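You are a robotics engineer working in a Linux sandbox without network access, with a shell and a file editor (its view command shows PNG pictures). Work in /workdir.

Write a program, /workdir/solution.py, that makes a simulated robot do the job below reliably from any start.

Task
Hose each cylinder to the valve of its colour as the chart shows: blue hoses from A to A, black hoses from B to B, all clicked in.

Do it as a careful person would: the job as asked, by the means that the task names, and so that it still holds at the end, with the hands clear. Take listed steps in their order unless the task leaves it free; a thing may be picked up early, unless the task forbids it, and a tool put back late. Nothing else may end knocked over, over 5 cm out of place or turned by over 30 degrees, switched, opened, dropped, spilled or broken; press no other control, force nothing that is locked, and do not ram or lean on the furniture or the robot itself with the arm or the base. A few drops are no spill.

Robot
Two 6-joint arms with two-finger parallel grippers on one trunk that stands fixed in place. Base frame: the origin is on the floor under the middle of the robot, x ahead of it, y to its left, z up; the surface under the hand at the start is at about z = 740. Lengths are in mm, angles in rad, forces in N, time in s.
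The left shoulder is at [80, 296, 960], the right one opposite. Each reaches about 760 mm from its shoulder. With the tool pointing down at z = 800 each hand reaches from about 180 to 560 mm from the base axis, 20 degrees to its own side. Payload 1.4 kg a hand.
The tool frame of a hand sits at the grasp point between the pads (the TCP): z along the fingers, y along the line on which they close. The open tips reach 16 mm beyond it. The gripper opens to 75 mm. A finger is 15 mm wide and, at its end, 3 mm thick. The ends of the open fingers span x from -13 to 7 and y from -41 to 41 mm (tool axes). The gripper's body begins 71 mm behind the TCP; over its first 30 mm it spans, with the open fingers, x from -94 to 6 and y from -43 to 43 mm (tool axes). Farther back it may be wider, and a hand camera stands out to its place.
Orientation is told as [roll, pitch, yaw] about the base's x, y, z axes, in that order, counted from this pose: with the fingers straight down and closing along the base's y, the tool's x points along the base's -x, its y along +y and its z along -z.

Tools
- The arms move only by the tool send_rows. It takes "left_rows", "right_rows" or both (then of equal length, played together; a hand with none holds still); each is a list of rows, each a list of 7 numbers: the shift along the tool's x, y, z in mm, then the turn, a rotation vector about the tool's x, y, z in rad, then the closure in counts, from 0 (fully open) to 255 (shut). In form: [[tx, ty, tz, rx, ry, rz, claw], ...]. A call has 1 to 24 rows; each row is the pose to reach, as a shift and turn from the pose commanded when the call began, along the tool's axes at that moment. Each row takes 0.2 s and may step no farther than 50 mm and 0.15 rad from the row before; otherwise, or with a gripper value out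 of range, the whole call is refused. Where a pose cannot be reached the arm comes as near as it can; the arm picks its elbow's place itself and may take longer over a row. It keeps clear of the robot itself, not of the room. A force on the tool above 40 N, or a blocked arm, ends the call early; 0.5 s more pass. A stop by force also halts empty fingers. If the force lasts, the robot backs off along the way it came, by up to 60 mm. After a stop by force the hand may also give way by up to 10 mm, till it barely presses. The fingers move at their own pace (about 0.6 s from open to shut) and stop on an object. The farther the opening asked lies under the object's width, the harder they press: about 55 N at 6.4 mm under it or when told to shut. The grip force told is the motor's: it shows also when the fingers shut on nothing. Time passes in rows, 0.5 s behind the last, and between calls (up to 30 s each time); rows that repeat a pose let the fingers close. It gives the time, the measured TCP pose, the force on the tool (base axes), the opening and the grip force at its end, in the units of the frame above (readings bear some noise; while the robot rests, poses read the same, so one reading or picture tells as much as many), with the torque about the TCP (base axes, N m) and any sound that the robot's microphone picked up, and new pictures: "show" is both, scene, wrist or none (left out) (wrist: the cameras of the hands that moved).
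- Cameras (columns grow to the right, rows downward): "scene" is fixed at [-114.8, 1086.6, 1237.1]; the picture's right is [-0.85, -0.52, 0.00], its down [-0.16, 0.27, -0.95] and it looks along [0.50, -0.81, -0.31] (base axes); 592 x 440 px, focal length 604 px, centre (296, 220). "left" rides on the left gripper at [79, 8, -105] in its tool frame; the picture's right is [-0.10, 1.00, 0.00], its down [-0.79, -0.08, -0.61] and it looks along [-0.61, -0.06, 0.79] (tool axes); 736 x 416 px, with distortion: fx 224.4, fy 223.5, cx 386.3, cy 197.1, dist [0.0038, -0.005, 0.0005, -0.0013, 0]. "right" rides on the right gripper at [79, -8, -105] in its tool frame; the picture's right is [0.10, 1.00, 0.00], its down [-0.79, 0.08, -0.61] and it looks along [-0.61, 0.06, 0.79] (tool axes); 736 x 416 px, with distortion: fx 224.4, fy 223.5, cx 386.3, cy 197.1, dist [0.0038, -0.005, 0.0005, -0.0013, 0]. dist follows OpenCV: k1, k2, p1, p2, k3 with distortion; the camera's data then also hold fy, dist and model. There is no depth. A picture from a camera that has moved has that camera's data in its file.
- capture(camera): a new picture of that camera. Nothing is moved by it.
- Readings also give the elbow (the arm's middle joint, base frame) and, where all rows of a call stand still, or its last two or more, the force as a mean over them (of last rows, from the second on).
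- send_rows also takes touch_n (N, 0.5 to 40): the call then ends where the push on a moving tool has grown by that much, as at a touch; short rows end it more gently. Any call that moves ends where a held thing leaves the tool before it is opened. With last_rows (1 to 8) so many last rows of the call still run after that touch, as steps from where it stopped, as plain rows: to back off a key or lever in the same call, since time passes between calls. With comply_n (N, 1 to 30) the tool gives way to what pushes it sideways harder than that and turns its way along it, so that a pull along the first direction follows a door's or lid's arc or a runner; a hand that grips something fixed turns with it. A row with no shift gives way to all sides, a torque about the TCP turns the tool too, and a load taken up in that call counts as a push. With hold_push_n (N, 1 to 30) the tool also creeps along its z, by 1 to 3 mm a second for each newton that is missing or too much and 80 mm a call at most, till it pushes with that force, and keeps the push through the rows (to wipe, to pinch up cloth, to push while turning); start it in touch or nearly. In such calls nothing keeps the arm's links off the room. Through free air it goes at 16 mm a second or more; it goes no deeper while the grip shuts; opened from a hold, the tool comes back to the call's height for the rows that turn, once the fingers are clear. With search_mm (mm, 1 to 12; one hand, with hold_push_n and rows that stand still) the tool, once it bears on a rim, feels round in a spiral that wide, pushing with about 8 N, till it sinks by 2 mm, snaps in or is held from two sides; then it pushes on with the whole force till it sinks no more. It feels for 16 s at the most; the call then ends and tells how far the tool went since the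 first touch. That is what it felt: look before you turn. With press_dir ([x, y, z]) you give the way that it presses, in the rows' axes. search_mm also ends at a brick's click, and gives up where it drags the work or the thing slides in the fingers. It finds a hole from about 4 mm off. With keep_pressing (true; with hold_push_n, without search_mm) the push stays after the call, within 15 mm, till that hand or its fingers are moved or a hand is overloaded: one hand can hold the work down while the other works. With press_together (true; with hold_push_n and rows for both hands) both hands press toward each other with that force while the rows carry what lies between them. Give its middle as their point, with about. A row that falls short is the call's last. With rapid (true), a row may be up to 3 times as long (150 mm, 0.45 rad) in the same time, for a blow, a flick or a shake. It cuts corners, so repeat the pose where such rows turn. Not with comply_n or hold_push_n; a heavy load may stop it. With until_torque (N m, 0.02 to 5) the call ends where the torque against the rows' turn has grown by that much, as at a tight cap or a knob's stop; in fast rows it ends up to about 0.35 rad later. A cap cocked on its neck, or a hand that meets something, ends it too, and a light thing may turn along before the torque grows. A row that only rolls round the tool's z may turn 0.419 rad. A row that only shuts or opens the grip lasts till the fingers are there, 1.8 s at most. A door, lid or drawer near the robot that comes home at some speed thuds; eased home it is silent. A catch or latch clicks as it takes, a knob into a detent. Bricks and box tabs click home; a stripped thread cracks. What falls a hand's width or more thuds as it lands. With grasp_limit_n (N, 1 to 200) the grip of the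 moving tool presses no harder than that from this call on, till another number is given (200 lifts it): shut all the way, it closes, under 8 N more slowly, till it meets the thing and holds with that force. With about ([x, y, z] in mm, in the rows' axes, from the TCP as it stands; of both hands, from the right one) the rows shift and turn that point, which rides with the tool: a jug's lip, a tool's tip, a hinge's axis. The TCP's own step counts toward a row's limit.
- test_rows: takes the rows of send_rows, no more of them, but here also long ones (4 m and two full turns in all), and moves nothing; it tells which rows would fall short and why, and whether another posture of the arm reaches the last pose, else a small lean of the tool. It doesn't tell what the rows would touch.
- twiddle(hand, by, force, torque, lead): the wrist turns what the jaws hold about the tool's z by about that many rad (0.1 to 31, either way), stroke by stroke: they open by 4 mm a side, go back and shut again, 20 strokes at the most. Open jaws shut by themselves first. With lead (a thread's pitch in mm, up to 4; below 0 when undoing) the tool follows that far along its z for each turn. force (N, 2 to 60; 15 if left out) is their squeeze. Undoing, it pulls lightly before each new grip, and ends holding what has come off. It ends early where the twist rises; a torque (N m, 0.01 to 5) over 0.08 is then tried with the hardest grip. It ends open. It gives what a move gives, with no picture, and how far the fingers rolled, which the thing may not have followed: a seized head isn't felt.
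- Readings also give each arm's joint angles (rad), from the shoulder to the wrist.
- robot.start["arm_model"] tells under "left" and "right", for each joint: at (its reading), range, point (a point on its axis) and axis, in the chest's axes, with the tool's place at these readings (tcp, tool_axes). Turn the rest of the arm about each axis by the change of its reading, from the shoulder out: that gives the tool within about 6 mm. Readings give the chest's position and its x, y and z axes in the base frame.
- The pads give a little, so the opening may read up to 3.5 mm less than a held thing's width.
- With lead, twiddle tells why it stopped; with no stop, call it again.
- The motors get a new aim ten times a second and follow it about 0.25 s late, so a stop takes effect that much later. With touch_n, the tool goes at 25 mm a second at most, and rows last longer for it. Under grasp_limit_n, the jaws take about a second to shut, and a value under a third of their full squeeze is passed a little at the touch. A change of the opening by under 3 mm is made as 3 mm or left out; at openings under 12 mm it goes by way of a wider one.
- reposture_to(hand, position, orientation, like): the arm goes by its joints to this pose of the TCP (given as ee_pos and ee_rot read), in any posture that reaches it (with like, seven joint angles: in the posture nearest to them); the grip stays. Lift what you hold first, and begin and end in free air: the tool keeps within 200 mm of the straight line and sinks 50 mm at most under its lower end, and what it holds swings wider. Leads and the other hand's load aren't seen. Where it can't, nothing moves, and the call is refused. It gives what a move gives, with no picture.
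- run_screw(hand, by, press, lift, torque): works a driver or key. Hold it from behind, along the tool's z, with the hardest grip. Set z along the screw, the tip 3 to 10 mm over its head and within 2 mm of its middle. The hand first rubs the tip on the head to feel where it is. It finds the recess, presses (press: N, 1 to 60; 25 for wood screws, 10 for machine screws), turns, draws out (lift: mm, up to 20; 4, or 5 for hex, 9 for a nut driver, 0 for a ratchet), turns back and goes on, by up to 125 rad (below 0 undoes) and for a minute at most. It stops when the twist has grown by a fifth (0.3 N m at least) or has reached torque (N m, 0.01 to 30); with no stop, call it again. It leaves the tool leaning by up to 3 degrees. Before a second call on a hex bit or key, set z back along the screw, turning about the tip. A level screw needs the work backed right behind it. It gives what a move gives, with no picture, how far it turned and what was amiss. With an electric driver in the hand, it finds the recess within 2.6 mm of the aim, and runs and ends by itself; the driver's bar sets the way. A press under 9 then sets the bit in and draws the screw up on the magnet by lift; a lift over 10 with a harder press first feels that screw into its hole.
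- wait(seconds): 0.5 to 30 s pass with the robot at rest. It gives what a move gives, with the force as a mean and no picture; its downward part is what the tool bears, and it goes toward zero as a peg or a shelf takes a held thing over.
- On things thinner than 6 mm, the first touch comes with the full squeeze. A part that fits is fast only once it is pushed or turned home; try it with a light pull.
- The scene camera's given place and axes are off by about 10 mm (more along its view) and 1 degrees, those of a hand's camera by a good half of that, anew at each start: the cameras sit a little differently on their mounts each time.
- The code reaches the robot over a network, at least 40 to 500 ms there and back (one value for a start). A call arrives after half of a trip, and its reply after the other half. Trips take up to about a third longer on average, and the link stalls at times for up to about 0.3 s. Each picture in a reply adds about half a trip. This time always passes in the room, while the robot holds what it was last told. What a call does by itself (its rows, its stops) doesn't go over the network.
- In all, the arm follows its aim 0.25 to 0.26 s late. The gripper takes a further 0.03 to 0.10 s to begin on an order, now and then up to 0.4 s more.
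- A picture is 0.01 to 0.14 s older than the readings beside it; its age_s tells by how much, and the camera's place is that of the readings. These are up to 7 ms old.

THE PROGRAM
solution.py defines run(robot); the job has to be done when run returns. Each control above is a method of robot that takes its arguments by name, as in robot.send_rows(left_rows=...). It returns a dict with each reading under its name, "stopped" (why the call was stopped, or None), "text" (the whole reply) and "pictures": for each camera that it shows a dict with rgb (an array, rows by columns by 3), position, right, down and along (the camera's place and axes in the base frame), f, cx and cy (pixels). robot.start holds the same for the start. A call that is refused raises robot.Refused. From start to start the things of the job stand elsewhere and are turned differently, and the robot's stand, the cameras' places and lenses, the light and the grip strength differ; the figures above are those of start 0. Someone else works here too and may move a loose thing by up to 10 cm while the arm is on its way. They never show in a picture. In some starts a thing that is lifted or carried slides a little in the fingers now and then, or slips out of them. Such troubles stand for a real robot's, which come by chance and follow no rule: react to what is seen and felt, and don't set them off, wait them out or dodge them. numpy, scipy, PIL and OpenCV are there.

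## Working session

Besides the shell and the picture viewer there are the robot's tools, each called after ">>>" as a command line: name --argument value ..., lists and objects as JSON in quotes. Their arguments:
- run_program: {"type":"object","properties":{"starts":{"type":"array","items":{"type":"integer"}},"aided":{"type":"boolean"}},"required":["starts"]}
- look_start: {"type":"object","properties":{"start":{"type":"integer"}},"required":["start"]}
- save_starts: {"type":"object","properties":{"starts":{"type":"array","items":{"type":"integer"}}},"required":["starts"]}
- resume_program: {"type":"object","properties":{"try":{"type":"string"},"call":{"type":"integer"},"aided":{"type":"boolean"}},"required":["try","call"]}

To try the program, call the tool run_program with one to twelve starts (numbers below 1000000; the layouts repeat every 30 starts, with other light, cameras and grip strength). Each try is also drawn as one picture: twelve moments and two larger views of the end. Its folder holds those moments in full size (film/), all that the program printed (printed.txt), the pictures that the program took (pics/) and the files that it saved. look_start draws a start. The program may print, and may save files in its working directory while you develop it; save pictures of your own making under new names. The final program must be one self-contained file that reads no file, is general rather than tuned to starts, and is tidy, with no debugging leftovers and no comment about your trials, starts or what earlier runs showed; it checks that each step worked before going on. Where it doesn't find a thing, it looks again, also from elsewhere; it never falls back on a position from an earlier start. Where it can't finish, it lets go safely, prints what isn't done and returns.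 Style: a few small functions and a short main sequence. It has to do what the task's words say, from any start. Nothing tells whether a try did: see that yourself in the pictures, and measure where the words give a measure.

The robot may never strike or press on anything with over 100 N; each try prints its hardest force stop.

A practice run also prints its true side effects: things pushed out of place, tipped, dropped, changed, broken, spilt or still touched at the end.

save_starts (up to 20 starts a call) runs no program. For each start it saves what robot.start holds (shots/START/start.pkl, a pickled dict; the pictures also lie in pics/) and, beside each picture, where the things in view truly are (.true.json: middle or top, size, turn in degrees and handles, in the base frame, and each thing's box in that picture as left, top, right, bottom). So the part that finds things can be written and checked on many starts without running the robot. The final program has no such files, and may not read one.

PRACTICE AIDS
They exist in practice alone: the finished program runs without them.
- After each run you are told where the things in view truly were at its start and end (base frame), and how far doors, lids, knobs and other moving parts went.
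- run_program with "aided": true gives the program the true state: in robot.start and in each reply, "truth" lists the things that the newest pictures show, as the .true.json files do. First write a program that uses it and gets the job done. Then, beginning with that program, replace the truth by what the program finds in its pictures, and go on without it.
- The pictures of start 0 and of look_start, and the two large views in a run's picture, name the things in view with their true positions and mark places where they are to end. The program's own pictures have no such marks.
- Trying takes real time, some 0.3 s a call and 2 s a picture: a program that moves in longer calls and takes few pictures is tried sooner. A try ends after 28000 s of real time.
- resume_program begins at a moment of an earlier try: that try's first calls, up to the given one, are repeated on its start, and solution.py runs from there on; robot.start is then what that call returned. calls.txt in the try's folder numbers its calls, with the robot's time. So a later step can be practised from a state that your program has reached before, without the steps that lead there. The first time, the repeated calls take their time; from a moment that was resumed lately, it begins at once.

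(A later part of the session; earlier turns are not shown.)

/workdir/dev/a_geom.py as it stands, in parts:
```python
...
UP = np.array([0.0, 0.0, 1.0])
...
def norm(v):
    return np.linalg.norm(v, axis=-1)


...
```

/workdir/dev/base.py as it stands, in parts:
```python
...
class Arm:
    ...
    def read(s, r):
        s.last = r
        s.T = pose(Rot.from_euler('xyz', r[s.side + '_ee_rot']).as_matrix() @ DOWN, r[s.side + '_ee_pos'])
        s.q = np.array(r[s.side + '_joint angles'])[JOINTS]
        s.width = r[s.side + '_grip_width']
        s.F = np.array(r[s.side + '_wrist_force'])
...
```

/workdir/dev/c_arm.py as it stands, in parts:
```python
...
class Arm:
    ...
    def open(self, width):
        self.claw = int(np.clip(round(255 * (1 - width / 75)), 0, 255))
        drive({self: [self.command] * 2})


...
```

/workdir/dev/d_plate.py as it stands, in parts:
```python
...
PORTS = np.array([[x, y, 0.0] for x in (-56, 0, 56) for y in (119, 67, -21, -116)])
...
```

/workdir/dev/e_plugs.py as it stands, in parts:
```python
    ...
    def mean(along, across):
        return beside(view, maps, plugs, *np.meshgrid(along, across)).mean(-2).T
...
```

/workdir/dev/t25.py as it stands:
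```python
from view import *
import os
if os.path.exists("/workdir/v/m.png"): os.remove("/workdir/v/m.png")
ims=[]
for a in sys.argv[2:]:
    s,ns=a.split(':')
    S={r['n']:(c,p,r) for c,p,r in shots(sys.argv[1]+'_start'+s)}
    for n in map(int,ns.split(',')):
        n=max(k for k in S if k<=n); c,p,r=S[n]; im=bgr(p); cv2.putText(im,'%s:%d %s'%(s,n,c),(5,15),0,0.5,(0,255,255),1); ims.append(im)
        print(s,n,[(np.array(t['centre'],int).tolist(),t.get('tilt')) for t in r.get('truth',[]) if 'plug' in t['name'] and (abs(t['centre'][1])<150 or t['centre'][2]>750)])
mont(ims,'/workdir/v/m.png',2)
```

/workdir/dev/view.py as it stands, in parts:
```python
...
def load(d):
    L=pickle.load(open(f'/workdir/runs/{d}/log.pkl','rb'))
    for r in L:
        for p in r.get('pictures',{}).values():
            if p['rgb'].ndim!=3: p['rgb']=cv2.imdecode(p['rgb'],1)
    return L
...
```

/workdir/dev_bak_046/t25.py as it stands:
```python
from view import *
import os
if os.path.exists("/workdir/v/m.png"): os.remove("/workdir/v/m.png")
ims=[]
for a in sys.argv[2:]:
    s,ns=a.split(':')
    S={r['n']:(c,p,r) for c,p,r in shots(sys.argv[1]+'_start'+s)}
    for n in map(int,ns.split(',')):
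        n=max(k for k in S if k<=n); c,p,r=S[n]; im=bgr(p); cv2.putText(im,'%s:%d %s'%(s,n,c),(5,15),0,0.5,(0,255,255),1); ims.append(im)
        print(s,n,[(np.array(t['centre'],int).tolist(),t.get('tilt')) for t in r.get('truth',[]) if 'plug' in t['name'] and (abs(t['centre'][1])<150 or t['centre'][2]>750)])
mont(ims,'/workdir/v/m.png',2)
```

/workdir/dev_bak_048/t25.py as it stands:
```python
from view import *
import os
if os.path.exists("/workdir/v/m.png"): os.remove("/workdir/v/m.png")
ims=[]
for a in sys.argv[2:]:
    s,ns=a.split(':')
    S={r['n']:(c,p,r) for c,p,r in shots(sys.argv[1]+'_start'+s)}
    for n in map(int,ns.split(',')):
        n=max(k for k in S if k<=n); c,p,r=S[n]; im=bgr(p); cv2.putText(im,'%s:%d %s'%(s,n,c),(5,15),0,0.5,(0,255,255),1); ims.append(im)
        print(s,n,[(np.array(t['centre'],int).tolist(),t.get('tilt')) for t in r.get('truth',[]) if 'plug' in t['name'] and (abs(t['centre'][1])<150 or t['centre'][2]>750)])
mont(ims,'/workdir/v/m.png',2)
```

```bash
cd /workdir/dev; for s in "71 264 316" "71 448 520" "74 267 352" "95 43 104" "113 508 630"; do set -- $s; echo == $1; grep -v '  plug \[.*False\|STEP' /workdir/runs/049_start$1/notes.txt | awk -v a=$2 -v b=$3 '{n=substr($1,2)+0} n>=a && n<=b' | sed -E 's/ +/ /g' | cut -c1-170 | head -14; done; python3 t25.py 049 71:282,299 71:462,478 74:280,297 95:52,67 >/dev/null
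```

```text
== 71
[268 378s] DONE (8, 6) True
[272 386s] plug [ 384. -285. 747.] 29 clutter 166 seen 1.00 alone 0.94 turn 196 True room -65
[274 390s] plug [ 526. -263. 747.] 62 clutter 17 seen 0.88 alone 0.79 turn 124 True room 45
[274 390s] plug [ 579. -292. 747.] 61 clutter 5 seen 0.85 alone 0.85 turn -165 True room 50
[276 394s] plug [ 583. -294. 747.] 61 clutter 9 seen 1.00 alone 1.00 turn -170 True room 50
[276 394s] plug [ 529. -265. 747.] 62 clutter 1 seen 1.00 alone 1.00 turn 175 True room 45
[287 411s] pick right [ 529. -267. 747.] clutter 1 21 miss [ 1.2 -0.8 -2.3] 12.6 [-0.3 0.5 -0.2]
[300 447s] standing [(0.9, [222.0, 28.0, 740.0])]
[300 447s] T ([456, 42, 788], 3) ([401, -139, 788], 4)
[300 447s] lifted 9.83
[300 447s] MISHAP the free plug was not seen standing
[313 476s] standing []
[313 476s] T ([456, 42, 788], 3) ([401, -139, 788], 4)
[313 476s] MISHAP the free plug was not seen standing
== 71
[448 670s] DONE (5, 3) True
[452 680s] plug [242. 223. 747.] -131 clutter 0 seen 1.00 alone 0.36 turn 165 True room 74
[452 680s] plug [210. 251. 747.] -124 clutter 3 seen 1.00 alone 0.58 turn -134 True room 48
[452 680s] plug [391. 208. 747.] -79 clutter 5 seen 1.00 alone 0.64 turn 124 True room 50
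[452 680s] plug [333. 203. 747.] -80 clutter 0 seen 1.00 alone 0.33 turn -165 True room 45
[454 683s] plug [333. 201. 747.] -81 clutter 20 seen 1.00 alone 0.33 turn -165 True room 43
[454 683s] plug [392. 206. 747.] -79 clutter 11 seen 1.00 alone 0.58 turn 129 True room 48
[464 696s] pick left [207. 246. 747.] clutter 3 0 miss [-0.9 -0. -2.2] 13.7 [-0.7 0. 1. ]
[465 700s] TIGHT travel left 18.05 25
[477 730s] standing [(0.93, [220.0, -17.0, 740.0]), (0.69, [219.0, 7.0, 741.0])]
[477 730s] T ([284, 33, 789], 2) ([232, -24, 758], 11) ([457, 95, 788], 3) ([400, -45, 787], 2)
[477 730s] lifted 8.26
[482 738s] take right [216.7 -16.4 741.9] axis [-0.035 -0.182 -0.983] miss [-2.03 -1.53 0.37 0. -0. 0. ] 0.0
[484 742s] MISHAP the fingers missed the free plug
== 74
[267 357s] DONE (8, 6) True
[271 364s] plug [ 281. -211. 747.] 71 clutter 2 seen 0.85 alone 0.52 turn 180 True room 15
[271 364s] plug [ 284. -293. 747.] 88 clutter 150 seen 1.00 alone 0.76 turn -170 True room 73
[271 364s] plug [ 227. -291. 747.] 87 clutter 136 seen 0.82 alone 0.70 turn 170 True room 13
[283 385s] pick right [ 281. -208. 747.] clutter 2 13 miss [-3.8 0.8 -4.2] 13.5 [-1.3 -1.2 2.9]
[284 388s] TIGHT travel right 14.66 15.17
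[296 420s] standing [(0.91, [245.0, 38.0, 741.0]), (0.69, [238.0, -6.0, 741.0])]
[296 420s] T ([294, -232, 749], 77) ([281, -42, 790], 1) ([251, 23, 755], 40) ([456, 42, 787], 3)
[296 420s] lifted -5.34
[302 430s] take left [244.4 21.5 742.5] axis [ 0.03 0.183 -0.983] miss [-2.51 2.38 0.62 -0.01 -0.01 0.01] 0.0
[304 433s] MISHAP the fingers missed the free plug
[317 461s] standing [(0.89, [274.0, 27.0, 741.0]), (0.66, [269.0, -2.0, 741.0])]
[317 461s] T ([294, -232, 749], 77) ([281, -42, 790], 1) ([279, 14, 756], 31) ([456, 42, 787], 3)
[317 461s] lifted -1.84
== 95
[43 78s] colours [[0.95, 0.24, 0.2], [0.73, 0.67, 0.12], [0.34, 0.83, 0.45]] [[0.73, 0.67, 0.11], [0.31, 0.84, 0.44], [0.94, 0.25, 0.21]]
[43 78s] plan (9, 7) [[0, -90, 38], [0, 90, 38]] (8, 6) [[5, -50, 38], [51, 65, 38]] (5, 3) [[34, -90, 38], [0, 90, 38]] (0, 10) [[0, -90, 38], [69, 80, 38]] (1, 11) [[46
[43 78s] plate [487.763 76.329 778.069 -0. ] 0.74 19 [-0.2, 1.2]
[46 82s] plug [ 423. -198. 747.] 67 clutter 68 seen 1.00 alone 0.70 turn -160 True room 39
[46 82s] plug [ 357. -175. 747.] 69 clutter 0 seen 1.00 alone 0.94 turn 175 True room 37
[46 82s] plug [ 453. -143. 747.] 83 clutter 32 seen 1.00 alone 0.85 turn -186 True room 71
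[46 82s] plug [ 623. -129. 747.] 88 clutter 66 seen 0.85 alone 0.88 turn 113 True room -93
[54 98s] pick right [ 360. -174. 747.] clutter 0 6 miss [-1.2 -0.1 -3.1] 13.6 [-0.6 0.1 0.7]
[67 134s] standing [(0.71, [364.0, -8.0, 741.0]), (0.67, [361.0, -52.0, 741.0]), (0.66, [372.0, -16.0, 741.0])]
[67 134s] T ([382, -39, 790], 0) ([365, 24, 755], 39)
[67 134s] lifted -5.02
[67 134s] MISHAP the free plug was not seen standing
[80 163s] standing []
[80 163s] T ([317, -39, 789], 1) ([297, 21, 757], 23)
== 113
[508 717s] DONE (0, 10) True
[512 727s] plug [ 612. -248. 747.] 120 clutter 4 seen 1.00 alone 1.00 turn 180 True room -616
[514 730s] plug [ 618. -243. 747.] 121 clutter 5 seen 1.00 alone 1.00 turn 180 True room -636
[514 730s] plug [ 672. -213. 747.] 117 clutter 0 seen 1.00 alone 1.00 turn -170 True room -785
[516 734s] plug [ 622. -243. 747.] 120 clutter 20 seen 1.00 alone 1.00 turn 175 True room -647
[525 748s] pinch right [ 712. -391. 754.] [4.9 1. 7.5] 0.0 [ 1.5 -0.2 4. ] to [ 319. -429. 764.]
[525 748s] MISHAP the fingers missed the hose
[530 756s] plug [ 614. -250. 747.] 120 clutter 9 seen 1.00 alone 1.00 turn 175 True room -622
[532 760s] plug [ 618. -247. 747.] 120 clutter 7 seen 1.00 alone 1.00 turn 180 True room -637
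[534 764s] plug [ 624. -247. 747.] 120 clutter 19 seen 1.00 alone 1.00 turn 175 True room -652
[543 778s] pinch right [ 716. -391. 754.] [2.8 1.5 3.6] 4.0 [-2.5 -0.2 1. ] to [ 319. -429. 764.]
[554 803s] plug [ 262. -265. 747.] 127 clutter 0 seen 1.00 alone 1.00 turn -165 True room 100
[563 818s] pick right [ 261. -261. 747.] clutter 0 0 miss [-0.7 0.5 -2.4] 13.8 [-0.1 -0.5 0.8]
[576 852s] standing [(0.74, [365.0, -32.0, 741.0])]
```

View /workdir/v/m.png

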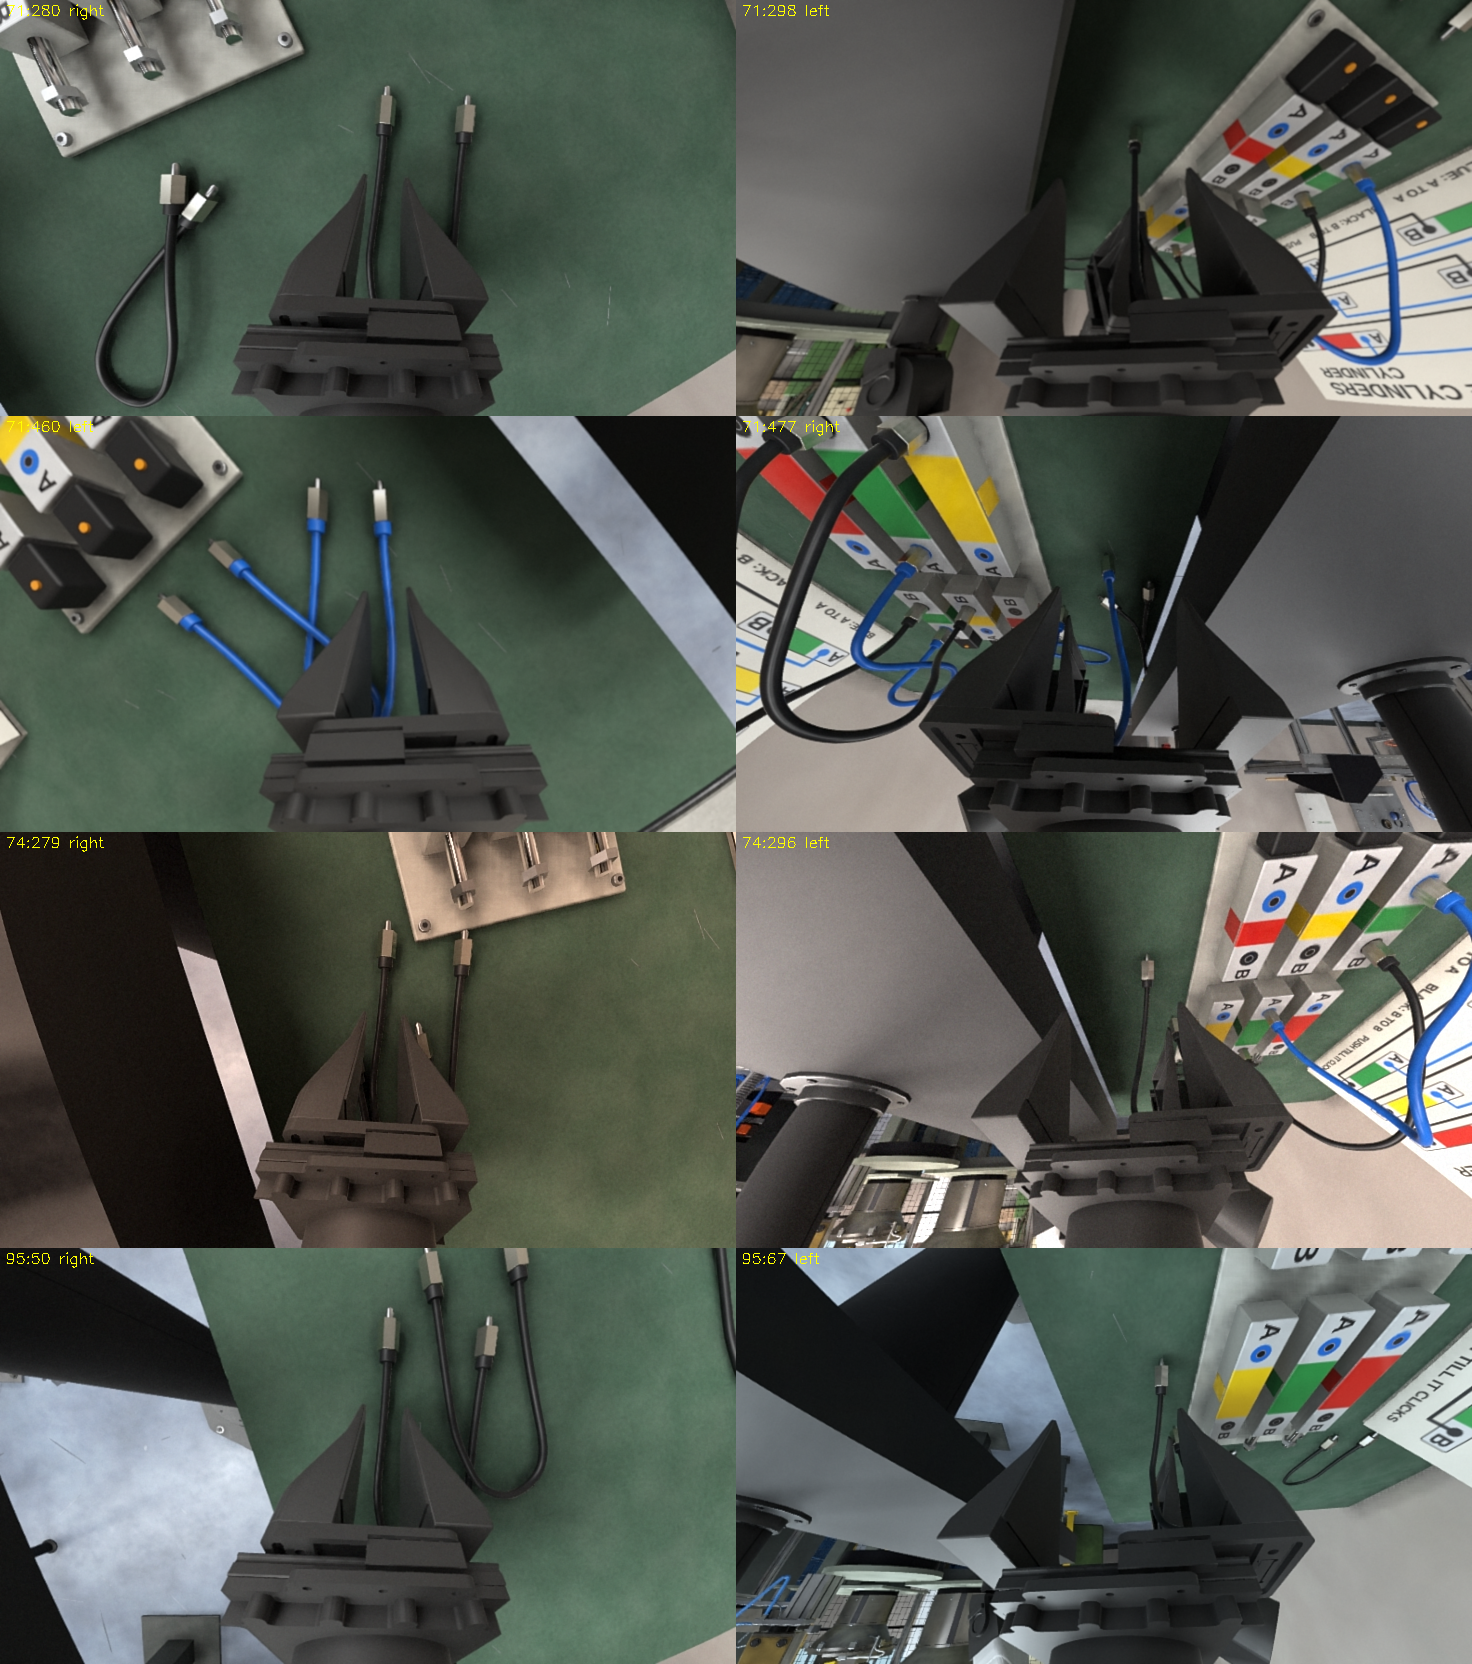

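```bash
cd /workdir/dev; cat > t65.py <<'E'
# true shapes of fitted hoses
import pickle,sys,glob,numpy as np
from collections import defaultdict
np.set_printoptions(precision=0,suppress=True,linewidth=200)
exec(open('a_geom.py').read()); PORTS = np.array([[x, y, 0.0] for x in (-56, 0, 56) for y in (119, 67, -21, -116)])
S=defaultdict(list)
for d in sorted(glob.glob('/workdir/runs/%s_*'%sys.argv[1])):
    L=pickle.load(open(d+'/log.pkl','rb')); place=[r for r in L if r.get('tag')=='cal'][0]['st']['place']
    c0=np.array([min((400,450,500),key=lambda v:abs(v-place[0])),min(range(-75,126,50),key=lambda v:abs(v-place[1])),778])
    seen=set(); hoses=[]; bend={}
    for r in L:
        if r.get('tag')=='over': b=r['st']['grip'][0]['bend']
        if r.get('tag')=='open' and r['st']['hoses']: bend.setdefault(r['st']['hoses'][-1],b)
        if r.get('tag')=='step': hoses=r['st']['hoses']
        for t in r.get('truth') or []:
            if 'air hose' in t['name']:
                C=np.array(t['corners'])-c0
                for h in hoses[-1:]:
                    i,j=[norm(C[:,:2]-PORTS[p,:2]).argmin() for p in h]
                    if h not in seen and norm(C[i]-PORTS[h[0]]-26*UP)<9 and norm(C[j]-PORTS[h[1]]-26*UP)<9:
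                        seen.add(h); rest=C[[k for k in range(4) if k not in(i,j)]]; rest=rest[np.argsort(-rest[:,1])]
                        S[h,int(bend[h])].append(np.r_[rest.ravel(),np.array(t['centre'])-c0,t['top_z']-778])
for k in sorted(S): print(k,len(S[k]),PORTS[list(k[0]),:2].ravel(),np.mean(S[k],0),'sd',np.std(S[k],0))
E
python3 t65.py 049; python3 - <<'E'
import json
print([ (t['corners'],t['centre']) for t in json.load(open('/workdir/shots/1/pics/000_scene.true.json'))['things'] if 'air' in t['name']][:2])
E
ls /workdir/runs/049_start109/film; cp /workdir/runs/049_start109/film.png /workdir/v/f.png; python3 t25.py 049 109:757,759 99:719,721 >/dev/null
```

```text
((0, 10), -1) 10 [-56. 119.  56. -21.] [-55. 119.  26.  56. -20.  26.   6.  52.  95. 153.] sd [0. 0. 0. 0. 1. 0. 6. 4. 2. 4.]
((1, 11), -1) 4 [ -56.   67.   56. -116.] [ -55.   66.   28.   56. -113.   26.   -0.  -20.   94.  144.] sd [0. 0. 3. 0. 1. 0. 2. 2. 0. 1.]
((1, 11), 1) 1 [ -56.   67.   56. -116.] [ -55.   67.   26.   56. -113.   26.  -11.  -23.   91.  141.] sd [0. 0. 0. 0. 0. 0. 0. 0. 0. 0.]
((5, 3), -1) 8 [   0.   67.  -56. -116.] [  -0.   66.   28.  -56. -113.   26.  -27.  -22.   94.  150.] sd [0. 1. 3. 0. 0. 0. 8. 2. 2. 3.]
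((5, 3), 1) 1 [   0.   67.  -56. -116.] [   0.   66.   26.  -56. -112.   26.  -27.  -24.   98.  154.] sd [0. 0. 0. 0. 0. 0. 0. 0. 0. 0.]
((8, 6), -1) 8 [ 56. 119.   0. -21.] [ 57. 118.  33.   0. -20.  27.  28.  50. 102. 165.] sd [1. 2. 8. 0. 0. 2. 2. 2. 1. 1.]
((8, 6), 1) 3 [ 56. 119.   0. -21.] [ 56. 119.  26.   0. -19.  28.  15.  46.  96. 155.] sd [0. 0. 0. 0. 0. 3. 4. 0. 2. 4.]
((9, 7), -1) 7 [  56.   67.    0. -116.] [  56.   66.   27.    0. -113.   26.   28.  -21.   95.  151.] sd [0. 0. 2. 0. 0. 0. 3. 0. 1. 1.]
((9, 7), 1) 4 [  56.   67.    0. -116.] [  56.   66.   28.    0. -114.   26.   27.  -21.   98.  154.] sd [0. 1. 3. 0. 0. 0. 1. 1. 0. 1.]
[([[345.0, 134.0, 747.0], [388.0, 260.0, 755.0], [334.0, 281.0, 751.0], [287.0, 156.0, 746.0]], [343.0, 220.0, 750.0]), ([[334.0, 225.0, 746.0], [393.0, 243.0, 746.0], [344.0, 375.0, 743.0], [300.0, 364.0, 743.0]], [340.0, 312.0, 744.0])]
00_0s.png
01_42s.png
02_81s.png
03_143s.png
04_198s.png
05_277s.png
06_381s.png
07_526s.png
08_688s.png
09_850s.png
10_996s.png
11_1124s.png
```

View /workdir/v/m.png

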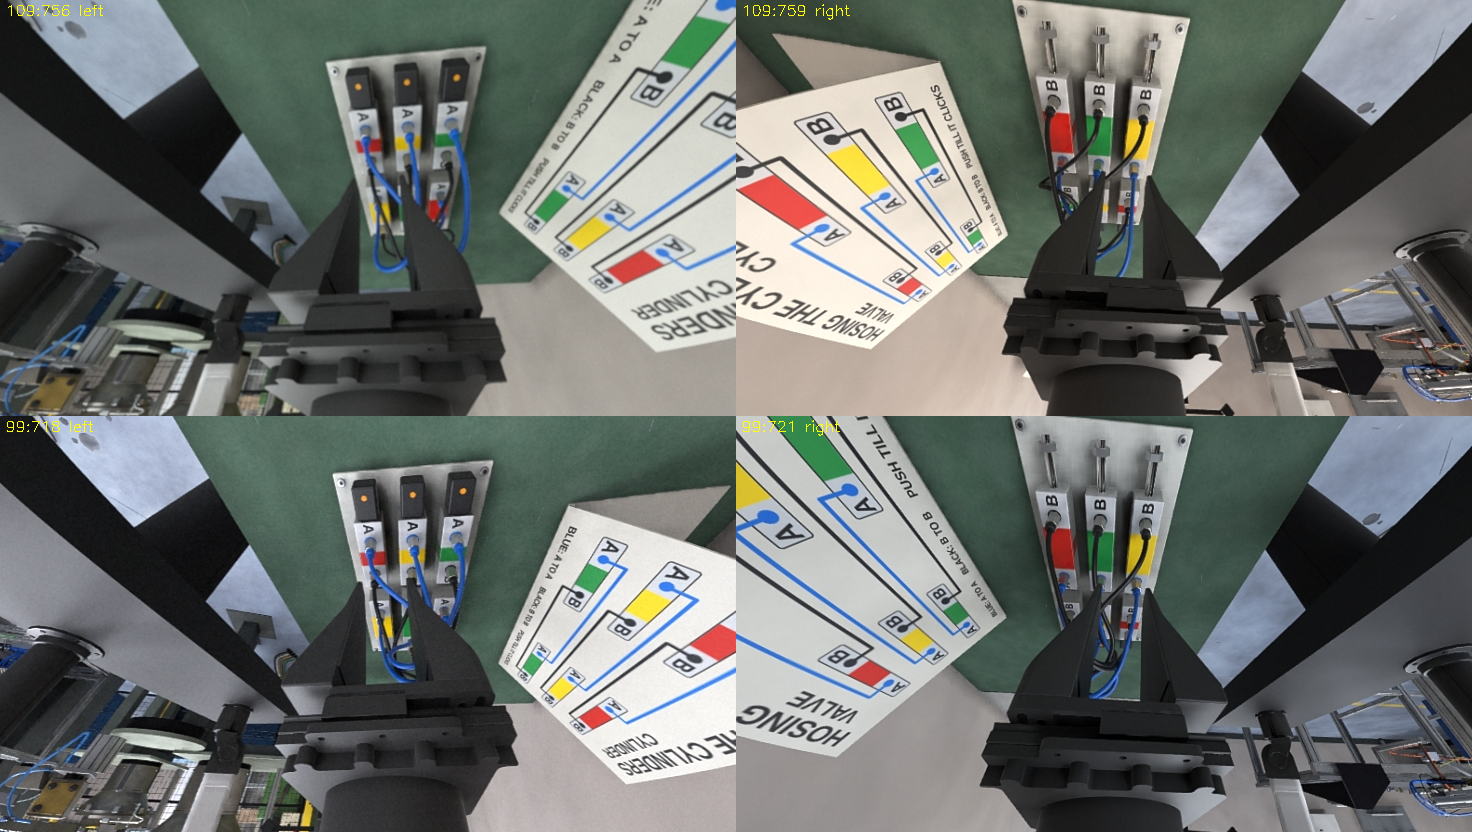

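```bash
cd /workdir/dev; wc -l *.py | tail -80; cat all.sh; cat a_geom.py b_kin.py
```

```text
    33 ev.py
   212 f_fetch.py
    90 g_take.py
    22 h0.py
   234 h_insert.py
    94 i_main.py
     1 model.py
    79 old_plugs.py
   285 p1.py
    33 restore.py
    60 ring0.py
    17 t1.py
    11 t10.py
    13 t11.py
    19 t12.py
    26 t13.py
    12 t14.py
    22 t15.py
    16 t16.py
    16 t17.py
    44 t18.py
    28 t19.py
    25 t2.py
    16 t20.py
    31 t21.py
    19 t22.py
    13 t23.py
     5 t24.py
    11 t25.py
    15 t26.py
     9 t27.py
    43 t3.py
    19 t30.py
    20 t31.py
    22 t32.py
    19 t33.py
    12 t34.py
    18 t35.py
     7 t36.py
    11 t37.py
    22 t38.py
    18 t39.py
    15 t4.py
    19 t40.py
    25 t41.py
    33 t42.py
     9 t43.py
    15 t44.py
     9 t45.py
    21 t46.py
    14 t47.py
    25 t48.py
    14 t49.py
    38 t5.py
    22 t50.py
    18 t51.py
    22 t52.py
    11 t53.py
    18 t54.py
    27 t55.py
    10 t56.py
    30 t57.py
    15 t58.py
    24 t59.py
    14 t6.py
     9 t60.py
    24 t61.py
    30 t62.py
    11 t63.py
    23 t64.py
    23 t65.py
    22 t7.py
    33 t8.py
    20 t9.py
    29 view.py
    12 x_help.py
     1 x_lim.py
    14 x_state.py
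    35 z_dev.py
  4105 total
#!/bin/bash
cd /workdir/dev; ./build.sh a_geom.py b_kin.py c_arm.py d_plate.py e_plugs.py f_fetch.py g_take.py h_insert.py i_main.py x_help.py "$@"
import re
from itertools import permutations

import cv2
import numpy as np
from scipy.spatial.transform import Rotation

UP = np.array([0.0, 0.0, 1.0])
DOWN = np.diag([-1.0, 1.0, -1.0, 1.0])


# ---------------------------------------------------------------- geometry

def unit(v):
    v = np.asarray(v, float)
    return v / np.maximum(np.linalg.norm(v, axis=-1, keepdims=True), 1e-9)


def norm(v):
    return np.linalg.norm(v, axis=-1)


def wrap(angle):
    return (angle + np.pi) % (2 * np.pi) - np.pi


def pose(R=np.eye(3), p=(0, 0, 0)):
    """Homogeneous transform(s) from rotation matrices and positions."""
    R, p = np.asarray(R, float), np.asarray(p, float)
    T = np.zeros(np.broadcast_shapes(R.shape[:-2], p.shape[:-1]) + (4, 4))
    T[..., :3, :3], T[..., :3, 3], T[..., 3, 3] = R, p, 1
    return T


def shift(*p):
    return pose(p=p if len(p) == 3 else p[0])


def turn(axis, angle):
    """Rotation(s) about the x, y or z axis (0, 1, 2)."""
    angle = np.asarray(angle, float)
    T = pose(p=np.zeros(angle.shape + (3,)))
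    i, j = (axis + 1) % 3, (axis + 2) % 3
    T[..., i, i] = T[..., j, j] = np.cos(angle)
    T[..., j, i], T[..., i, j] = np.sin(angle), -np.sin(angle)
    return T


def twist(v):
    """Transform from a shift v[:3] and a rotation vector v[3:]."""
    return pose(cv2.Rodrigues(np.array(v[3:6], float))[0], v[:3])


def untwist(T):
    return np.r_[T[:3, 3], Rotation.from_matrix(T[:3, :3]).as_rotvec()]


def inv(T):
    return np.linalg.inv(T)


def apply(T, points):
    return np.asarray(points, float) @ np.swapaxes(T[..., :3, :3], -1, -2) + (
        T[..., None, :3, 3] if T.ndim > 2 else T[:3, 3])


def aim(p, yaw=0.0, lean=0.0):
    """Tool at p, its camera behind it as seen along yaw, the fingers leaning forward by lean."""
    return shift(p) @ turn(2, yaw) @ turn(1, -np.asarray(lean)) @ DOWN


def between(A, B, step=40.0, angle=0.12):
    """Poses on the straight way from A (left out) to B."""
    d = untwist(inv(A) @ B)
    n = int(max(norm(d[:3]) / step, norm(d[3:]) / angle)) + 1
    return [A @ twist(d * k / n) for k in range(1, n + 1)]


def choices(*values):
    """All combinations of the values, as one array for each."""
    return [g.ravel() for g in np.meshgrid(*values)]


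def fit(residual, x, rounds=6, soft=2.0, eps=1e-4):
    """Robust Gauss-Newton; the residuals are in standard deviations."""
    x = np.array(x, float)
    for _ in range(rounds):
        r = residual(x)
        J = np.stack([(residual(x + eps * e) - r) / eps for e in np.eye(len(x))], 1)
        w = np.ones(len(r))
        for _ in range(4):
            d = np.linalg.lstsq(J * w[:, None], -r * w, rcond=None)[0]
            w = (1 + ((r + J @ d) / soft) ** 2) ** -0.5
        x += d
        if np.abs(J @ d).max() < 0.02:
            break
    return x


class View:
    """A picture and the pose T of its camera."""

    def __init__(self, picture, T):
        self.rgb, self.T = picture["rgb"].astype(np.float32), T
        self.K = np.array([[picture["f"], 0, picture["cx"] - 0.5],
                           [0, picture.get("fy", picture["f"]), picture["cy"] - 0.5], [0, 0, 1]])
        self.dist = np.array(picture.get("dist", np.zeros(5)), float)
        self.size = np.array(self.rgb.shape[1::-1])

    def pixel(self, c):
        """Pixels of points given in the camera's axes."""
        x, y = np.moveaxis(c[..., :2] / np.maximum(c[..., 2:], 1e-3), -1, 0)
        r2 = np.minimum(x * x + y * y, 5.0)
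        k1, k2, p1, p2, k3 = self.dist
        g = 1 + r2 * (k1 + r2 * (k2 + r2 * k3))
        u = x * g + 2 * p1 * x * y + p2 * (r2 + 2 * x * x)
        v = y * g + 2 * p2 * x * y + p1 * (r2 + 2 * y * y)
        return np.stack([u, v], -1) * np.diag(self.K)[:2] + self.K[:2, 2]

    def project(self, points, T=None):
        return self.pixel(apply(inv(self.T if T is None else T), points))

    def inside(self, px, rim=0):
        return ((px >= rim) & (px <= self.size - 1 - rim)).all(-1)

    def rays(self, px):
        n = cv2.undistortPoints(np.array(px, float).reshape(-1, 1, 2), self.K, self.dist)[:, 0]
        return unit(np.c_[n, np.ones(len(n))] @ self.T[:3, :3].T)

    def hit(self, px, z):
        d = self.rays(px)
        return self.T[:3, 3] + d * (z - self.T[2, 3]) / d[:, 2:]

    def sample(self, points, image=None):
        return sample(self.rgb if image is None else image, self.project(points))


def blur(image, sigma):
    return cv2.GaussianBlur(image, (0, 0), sigma)


def sample(image, px):
    """Bilinear values of an image at an array of pixels; zero outside it."""
    flat = np.clip(px, -9, 9999).reshape(-1, 2).astype(np.float32)
    grid = np.resize(flat, (-(-len(flat) // 1024), 1024, 2))
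    out = cv2.remap(image, grid, None, cv2.INTER_LINEAR).reshape((-1,) + image.shape[2:])
    return out[:len(flat)].reshape(px.shape[:-1] + image.shape[2:])


# ---------------------------------------------------------------- kinematics

SHOULDER_OUT, UPPER_ARM, FOREARM, WRIST = 20.0, 264.0, 252.24, 74.0
FLANGE = shift(-44.0, 0, -166.3) @ DOWN
LIMITS = np.array([[-2.5, 2.5], [-1.53, 2.05], [-1.5, 1.24], [-2.86, 0.2], [-1.53, 1.53], [-2.05, 2.05]])


def frames(base, q):
    """Frames at the shoulder, the elbow, the two wrist joints and the tool."""
    q = np.moveaxis(np.asarray(q, float), -1, 0)
    shoulder = shift(base) @ turn(2, q[0]) @ shift(SHOULDER_OUT, 0, 0) @ turn(1, q[1])
    elbow = shoulder @ shift(0, 0, UPPER_ARM) @ turn(1, q[2])
    wrist = elbow @ shift(FOREARM, 0, 0) @ turn(1, q[3])
    hand = wrist @ shift(0, 0, -WRIST) @ turn(0, q[4]) @ turn(2, q[5])
    return shoulder, elbow, wrist, hand, hand @ FLANGE


def joints(base, T):
    """Joint angles for tool pose(s); the farther out of reach, the more the elbow comes out beyond its limit."""
    hand = shift(-base) @ T @ inv(FLANGE)
    heading = np.arctan2(hand[..., 1, 3], hand[..., 0, 3])
    M = turn(2, -heading) @ hand
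    pitch = np.arctan2(M[..., 0, 2], M[..., 2, 2])
    r = M[..., 0, 3] - SHOULDER_OUT + WRIST * np.sin(pitch)
    z = M[..., 2, 3] + WRIST * np.cos(pitch)
    stretch = (r * r + z * z - UPPER_ARM ** 2 - FOREARM ** 2) / (2 * UPPER_ARM * FOREARM)
    bend = np.arccos(np.clip(stretch, -1, 1))
    lift = np.arctan2(r, z) - np.arctan2(FOREARM * np.sin(bend), UPPER_ARM + FOREARM * np.cos(bend))
    elbow = bend - np.pi / 2
    return np.stack([heading, lift, elbow - 2 * np.maximum(stretch - 1, 0), pitch - lift - elbow,
                     -np.arcsin(np.clip(M[..., 1, 2], -1, 1)), np.arctan2(M[..., 1, 0], M[..., 1, 1])], -1)


def slack(q):
    """How far the joint nearest to a limit is from it."""
    return np.minimum(q - LIMITS[:, 0], LIMITS[:, 1] - q).min(-1)
```

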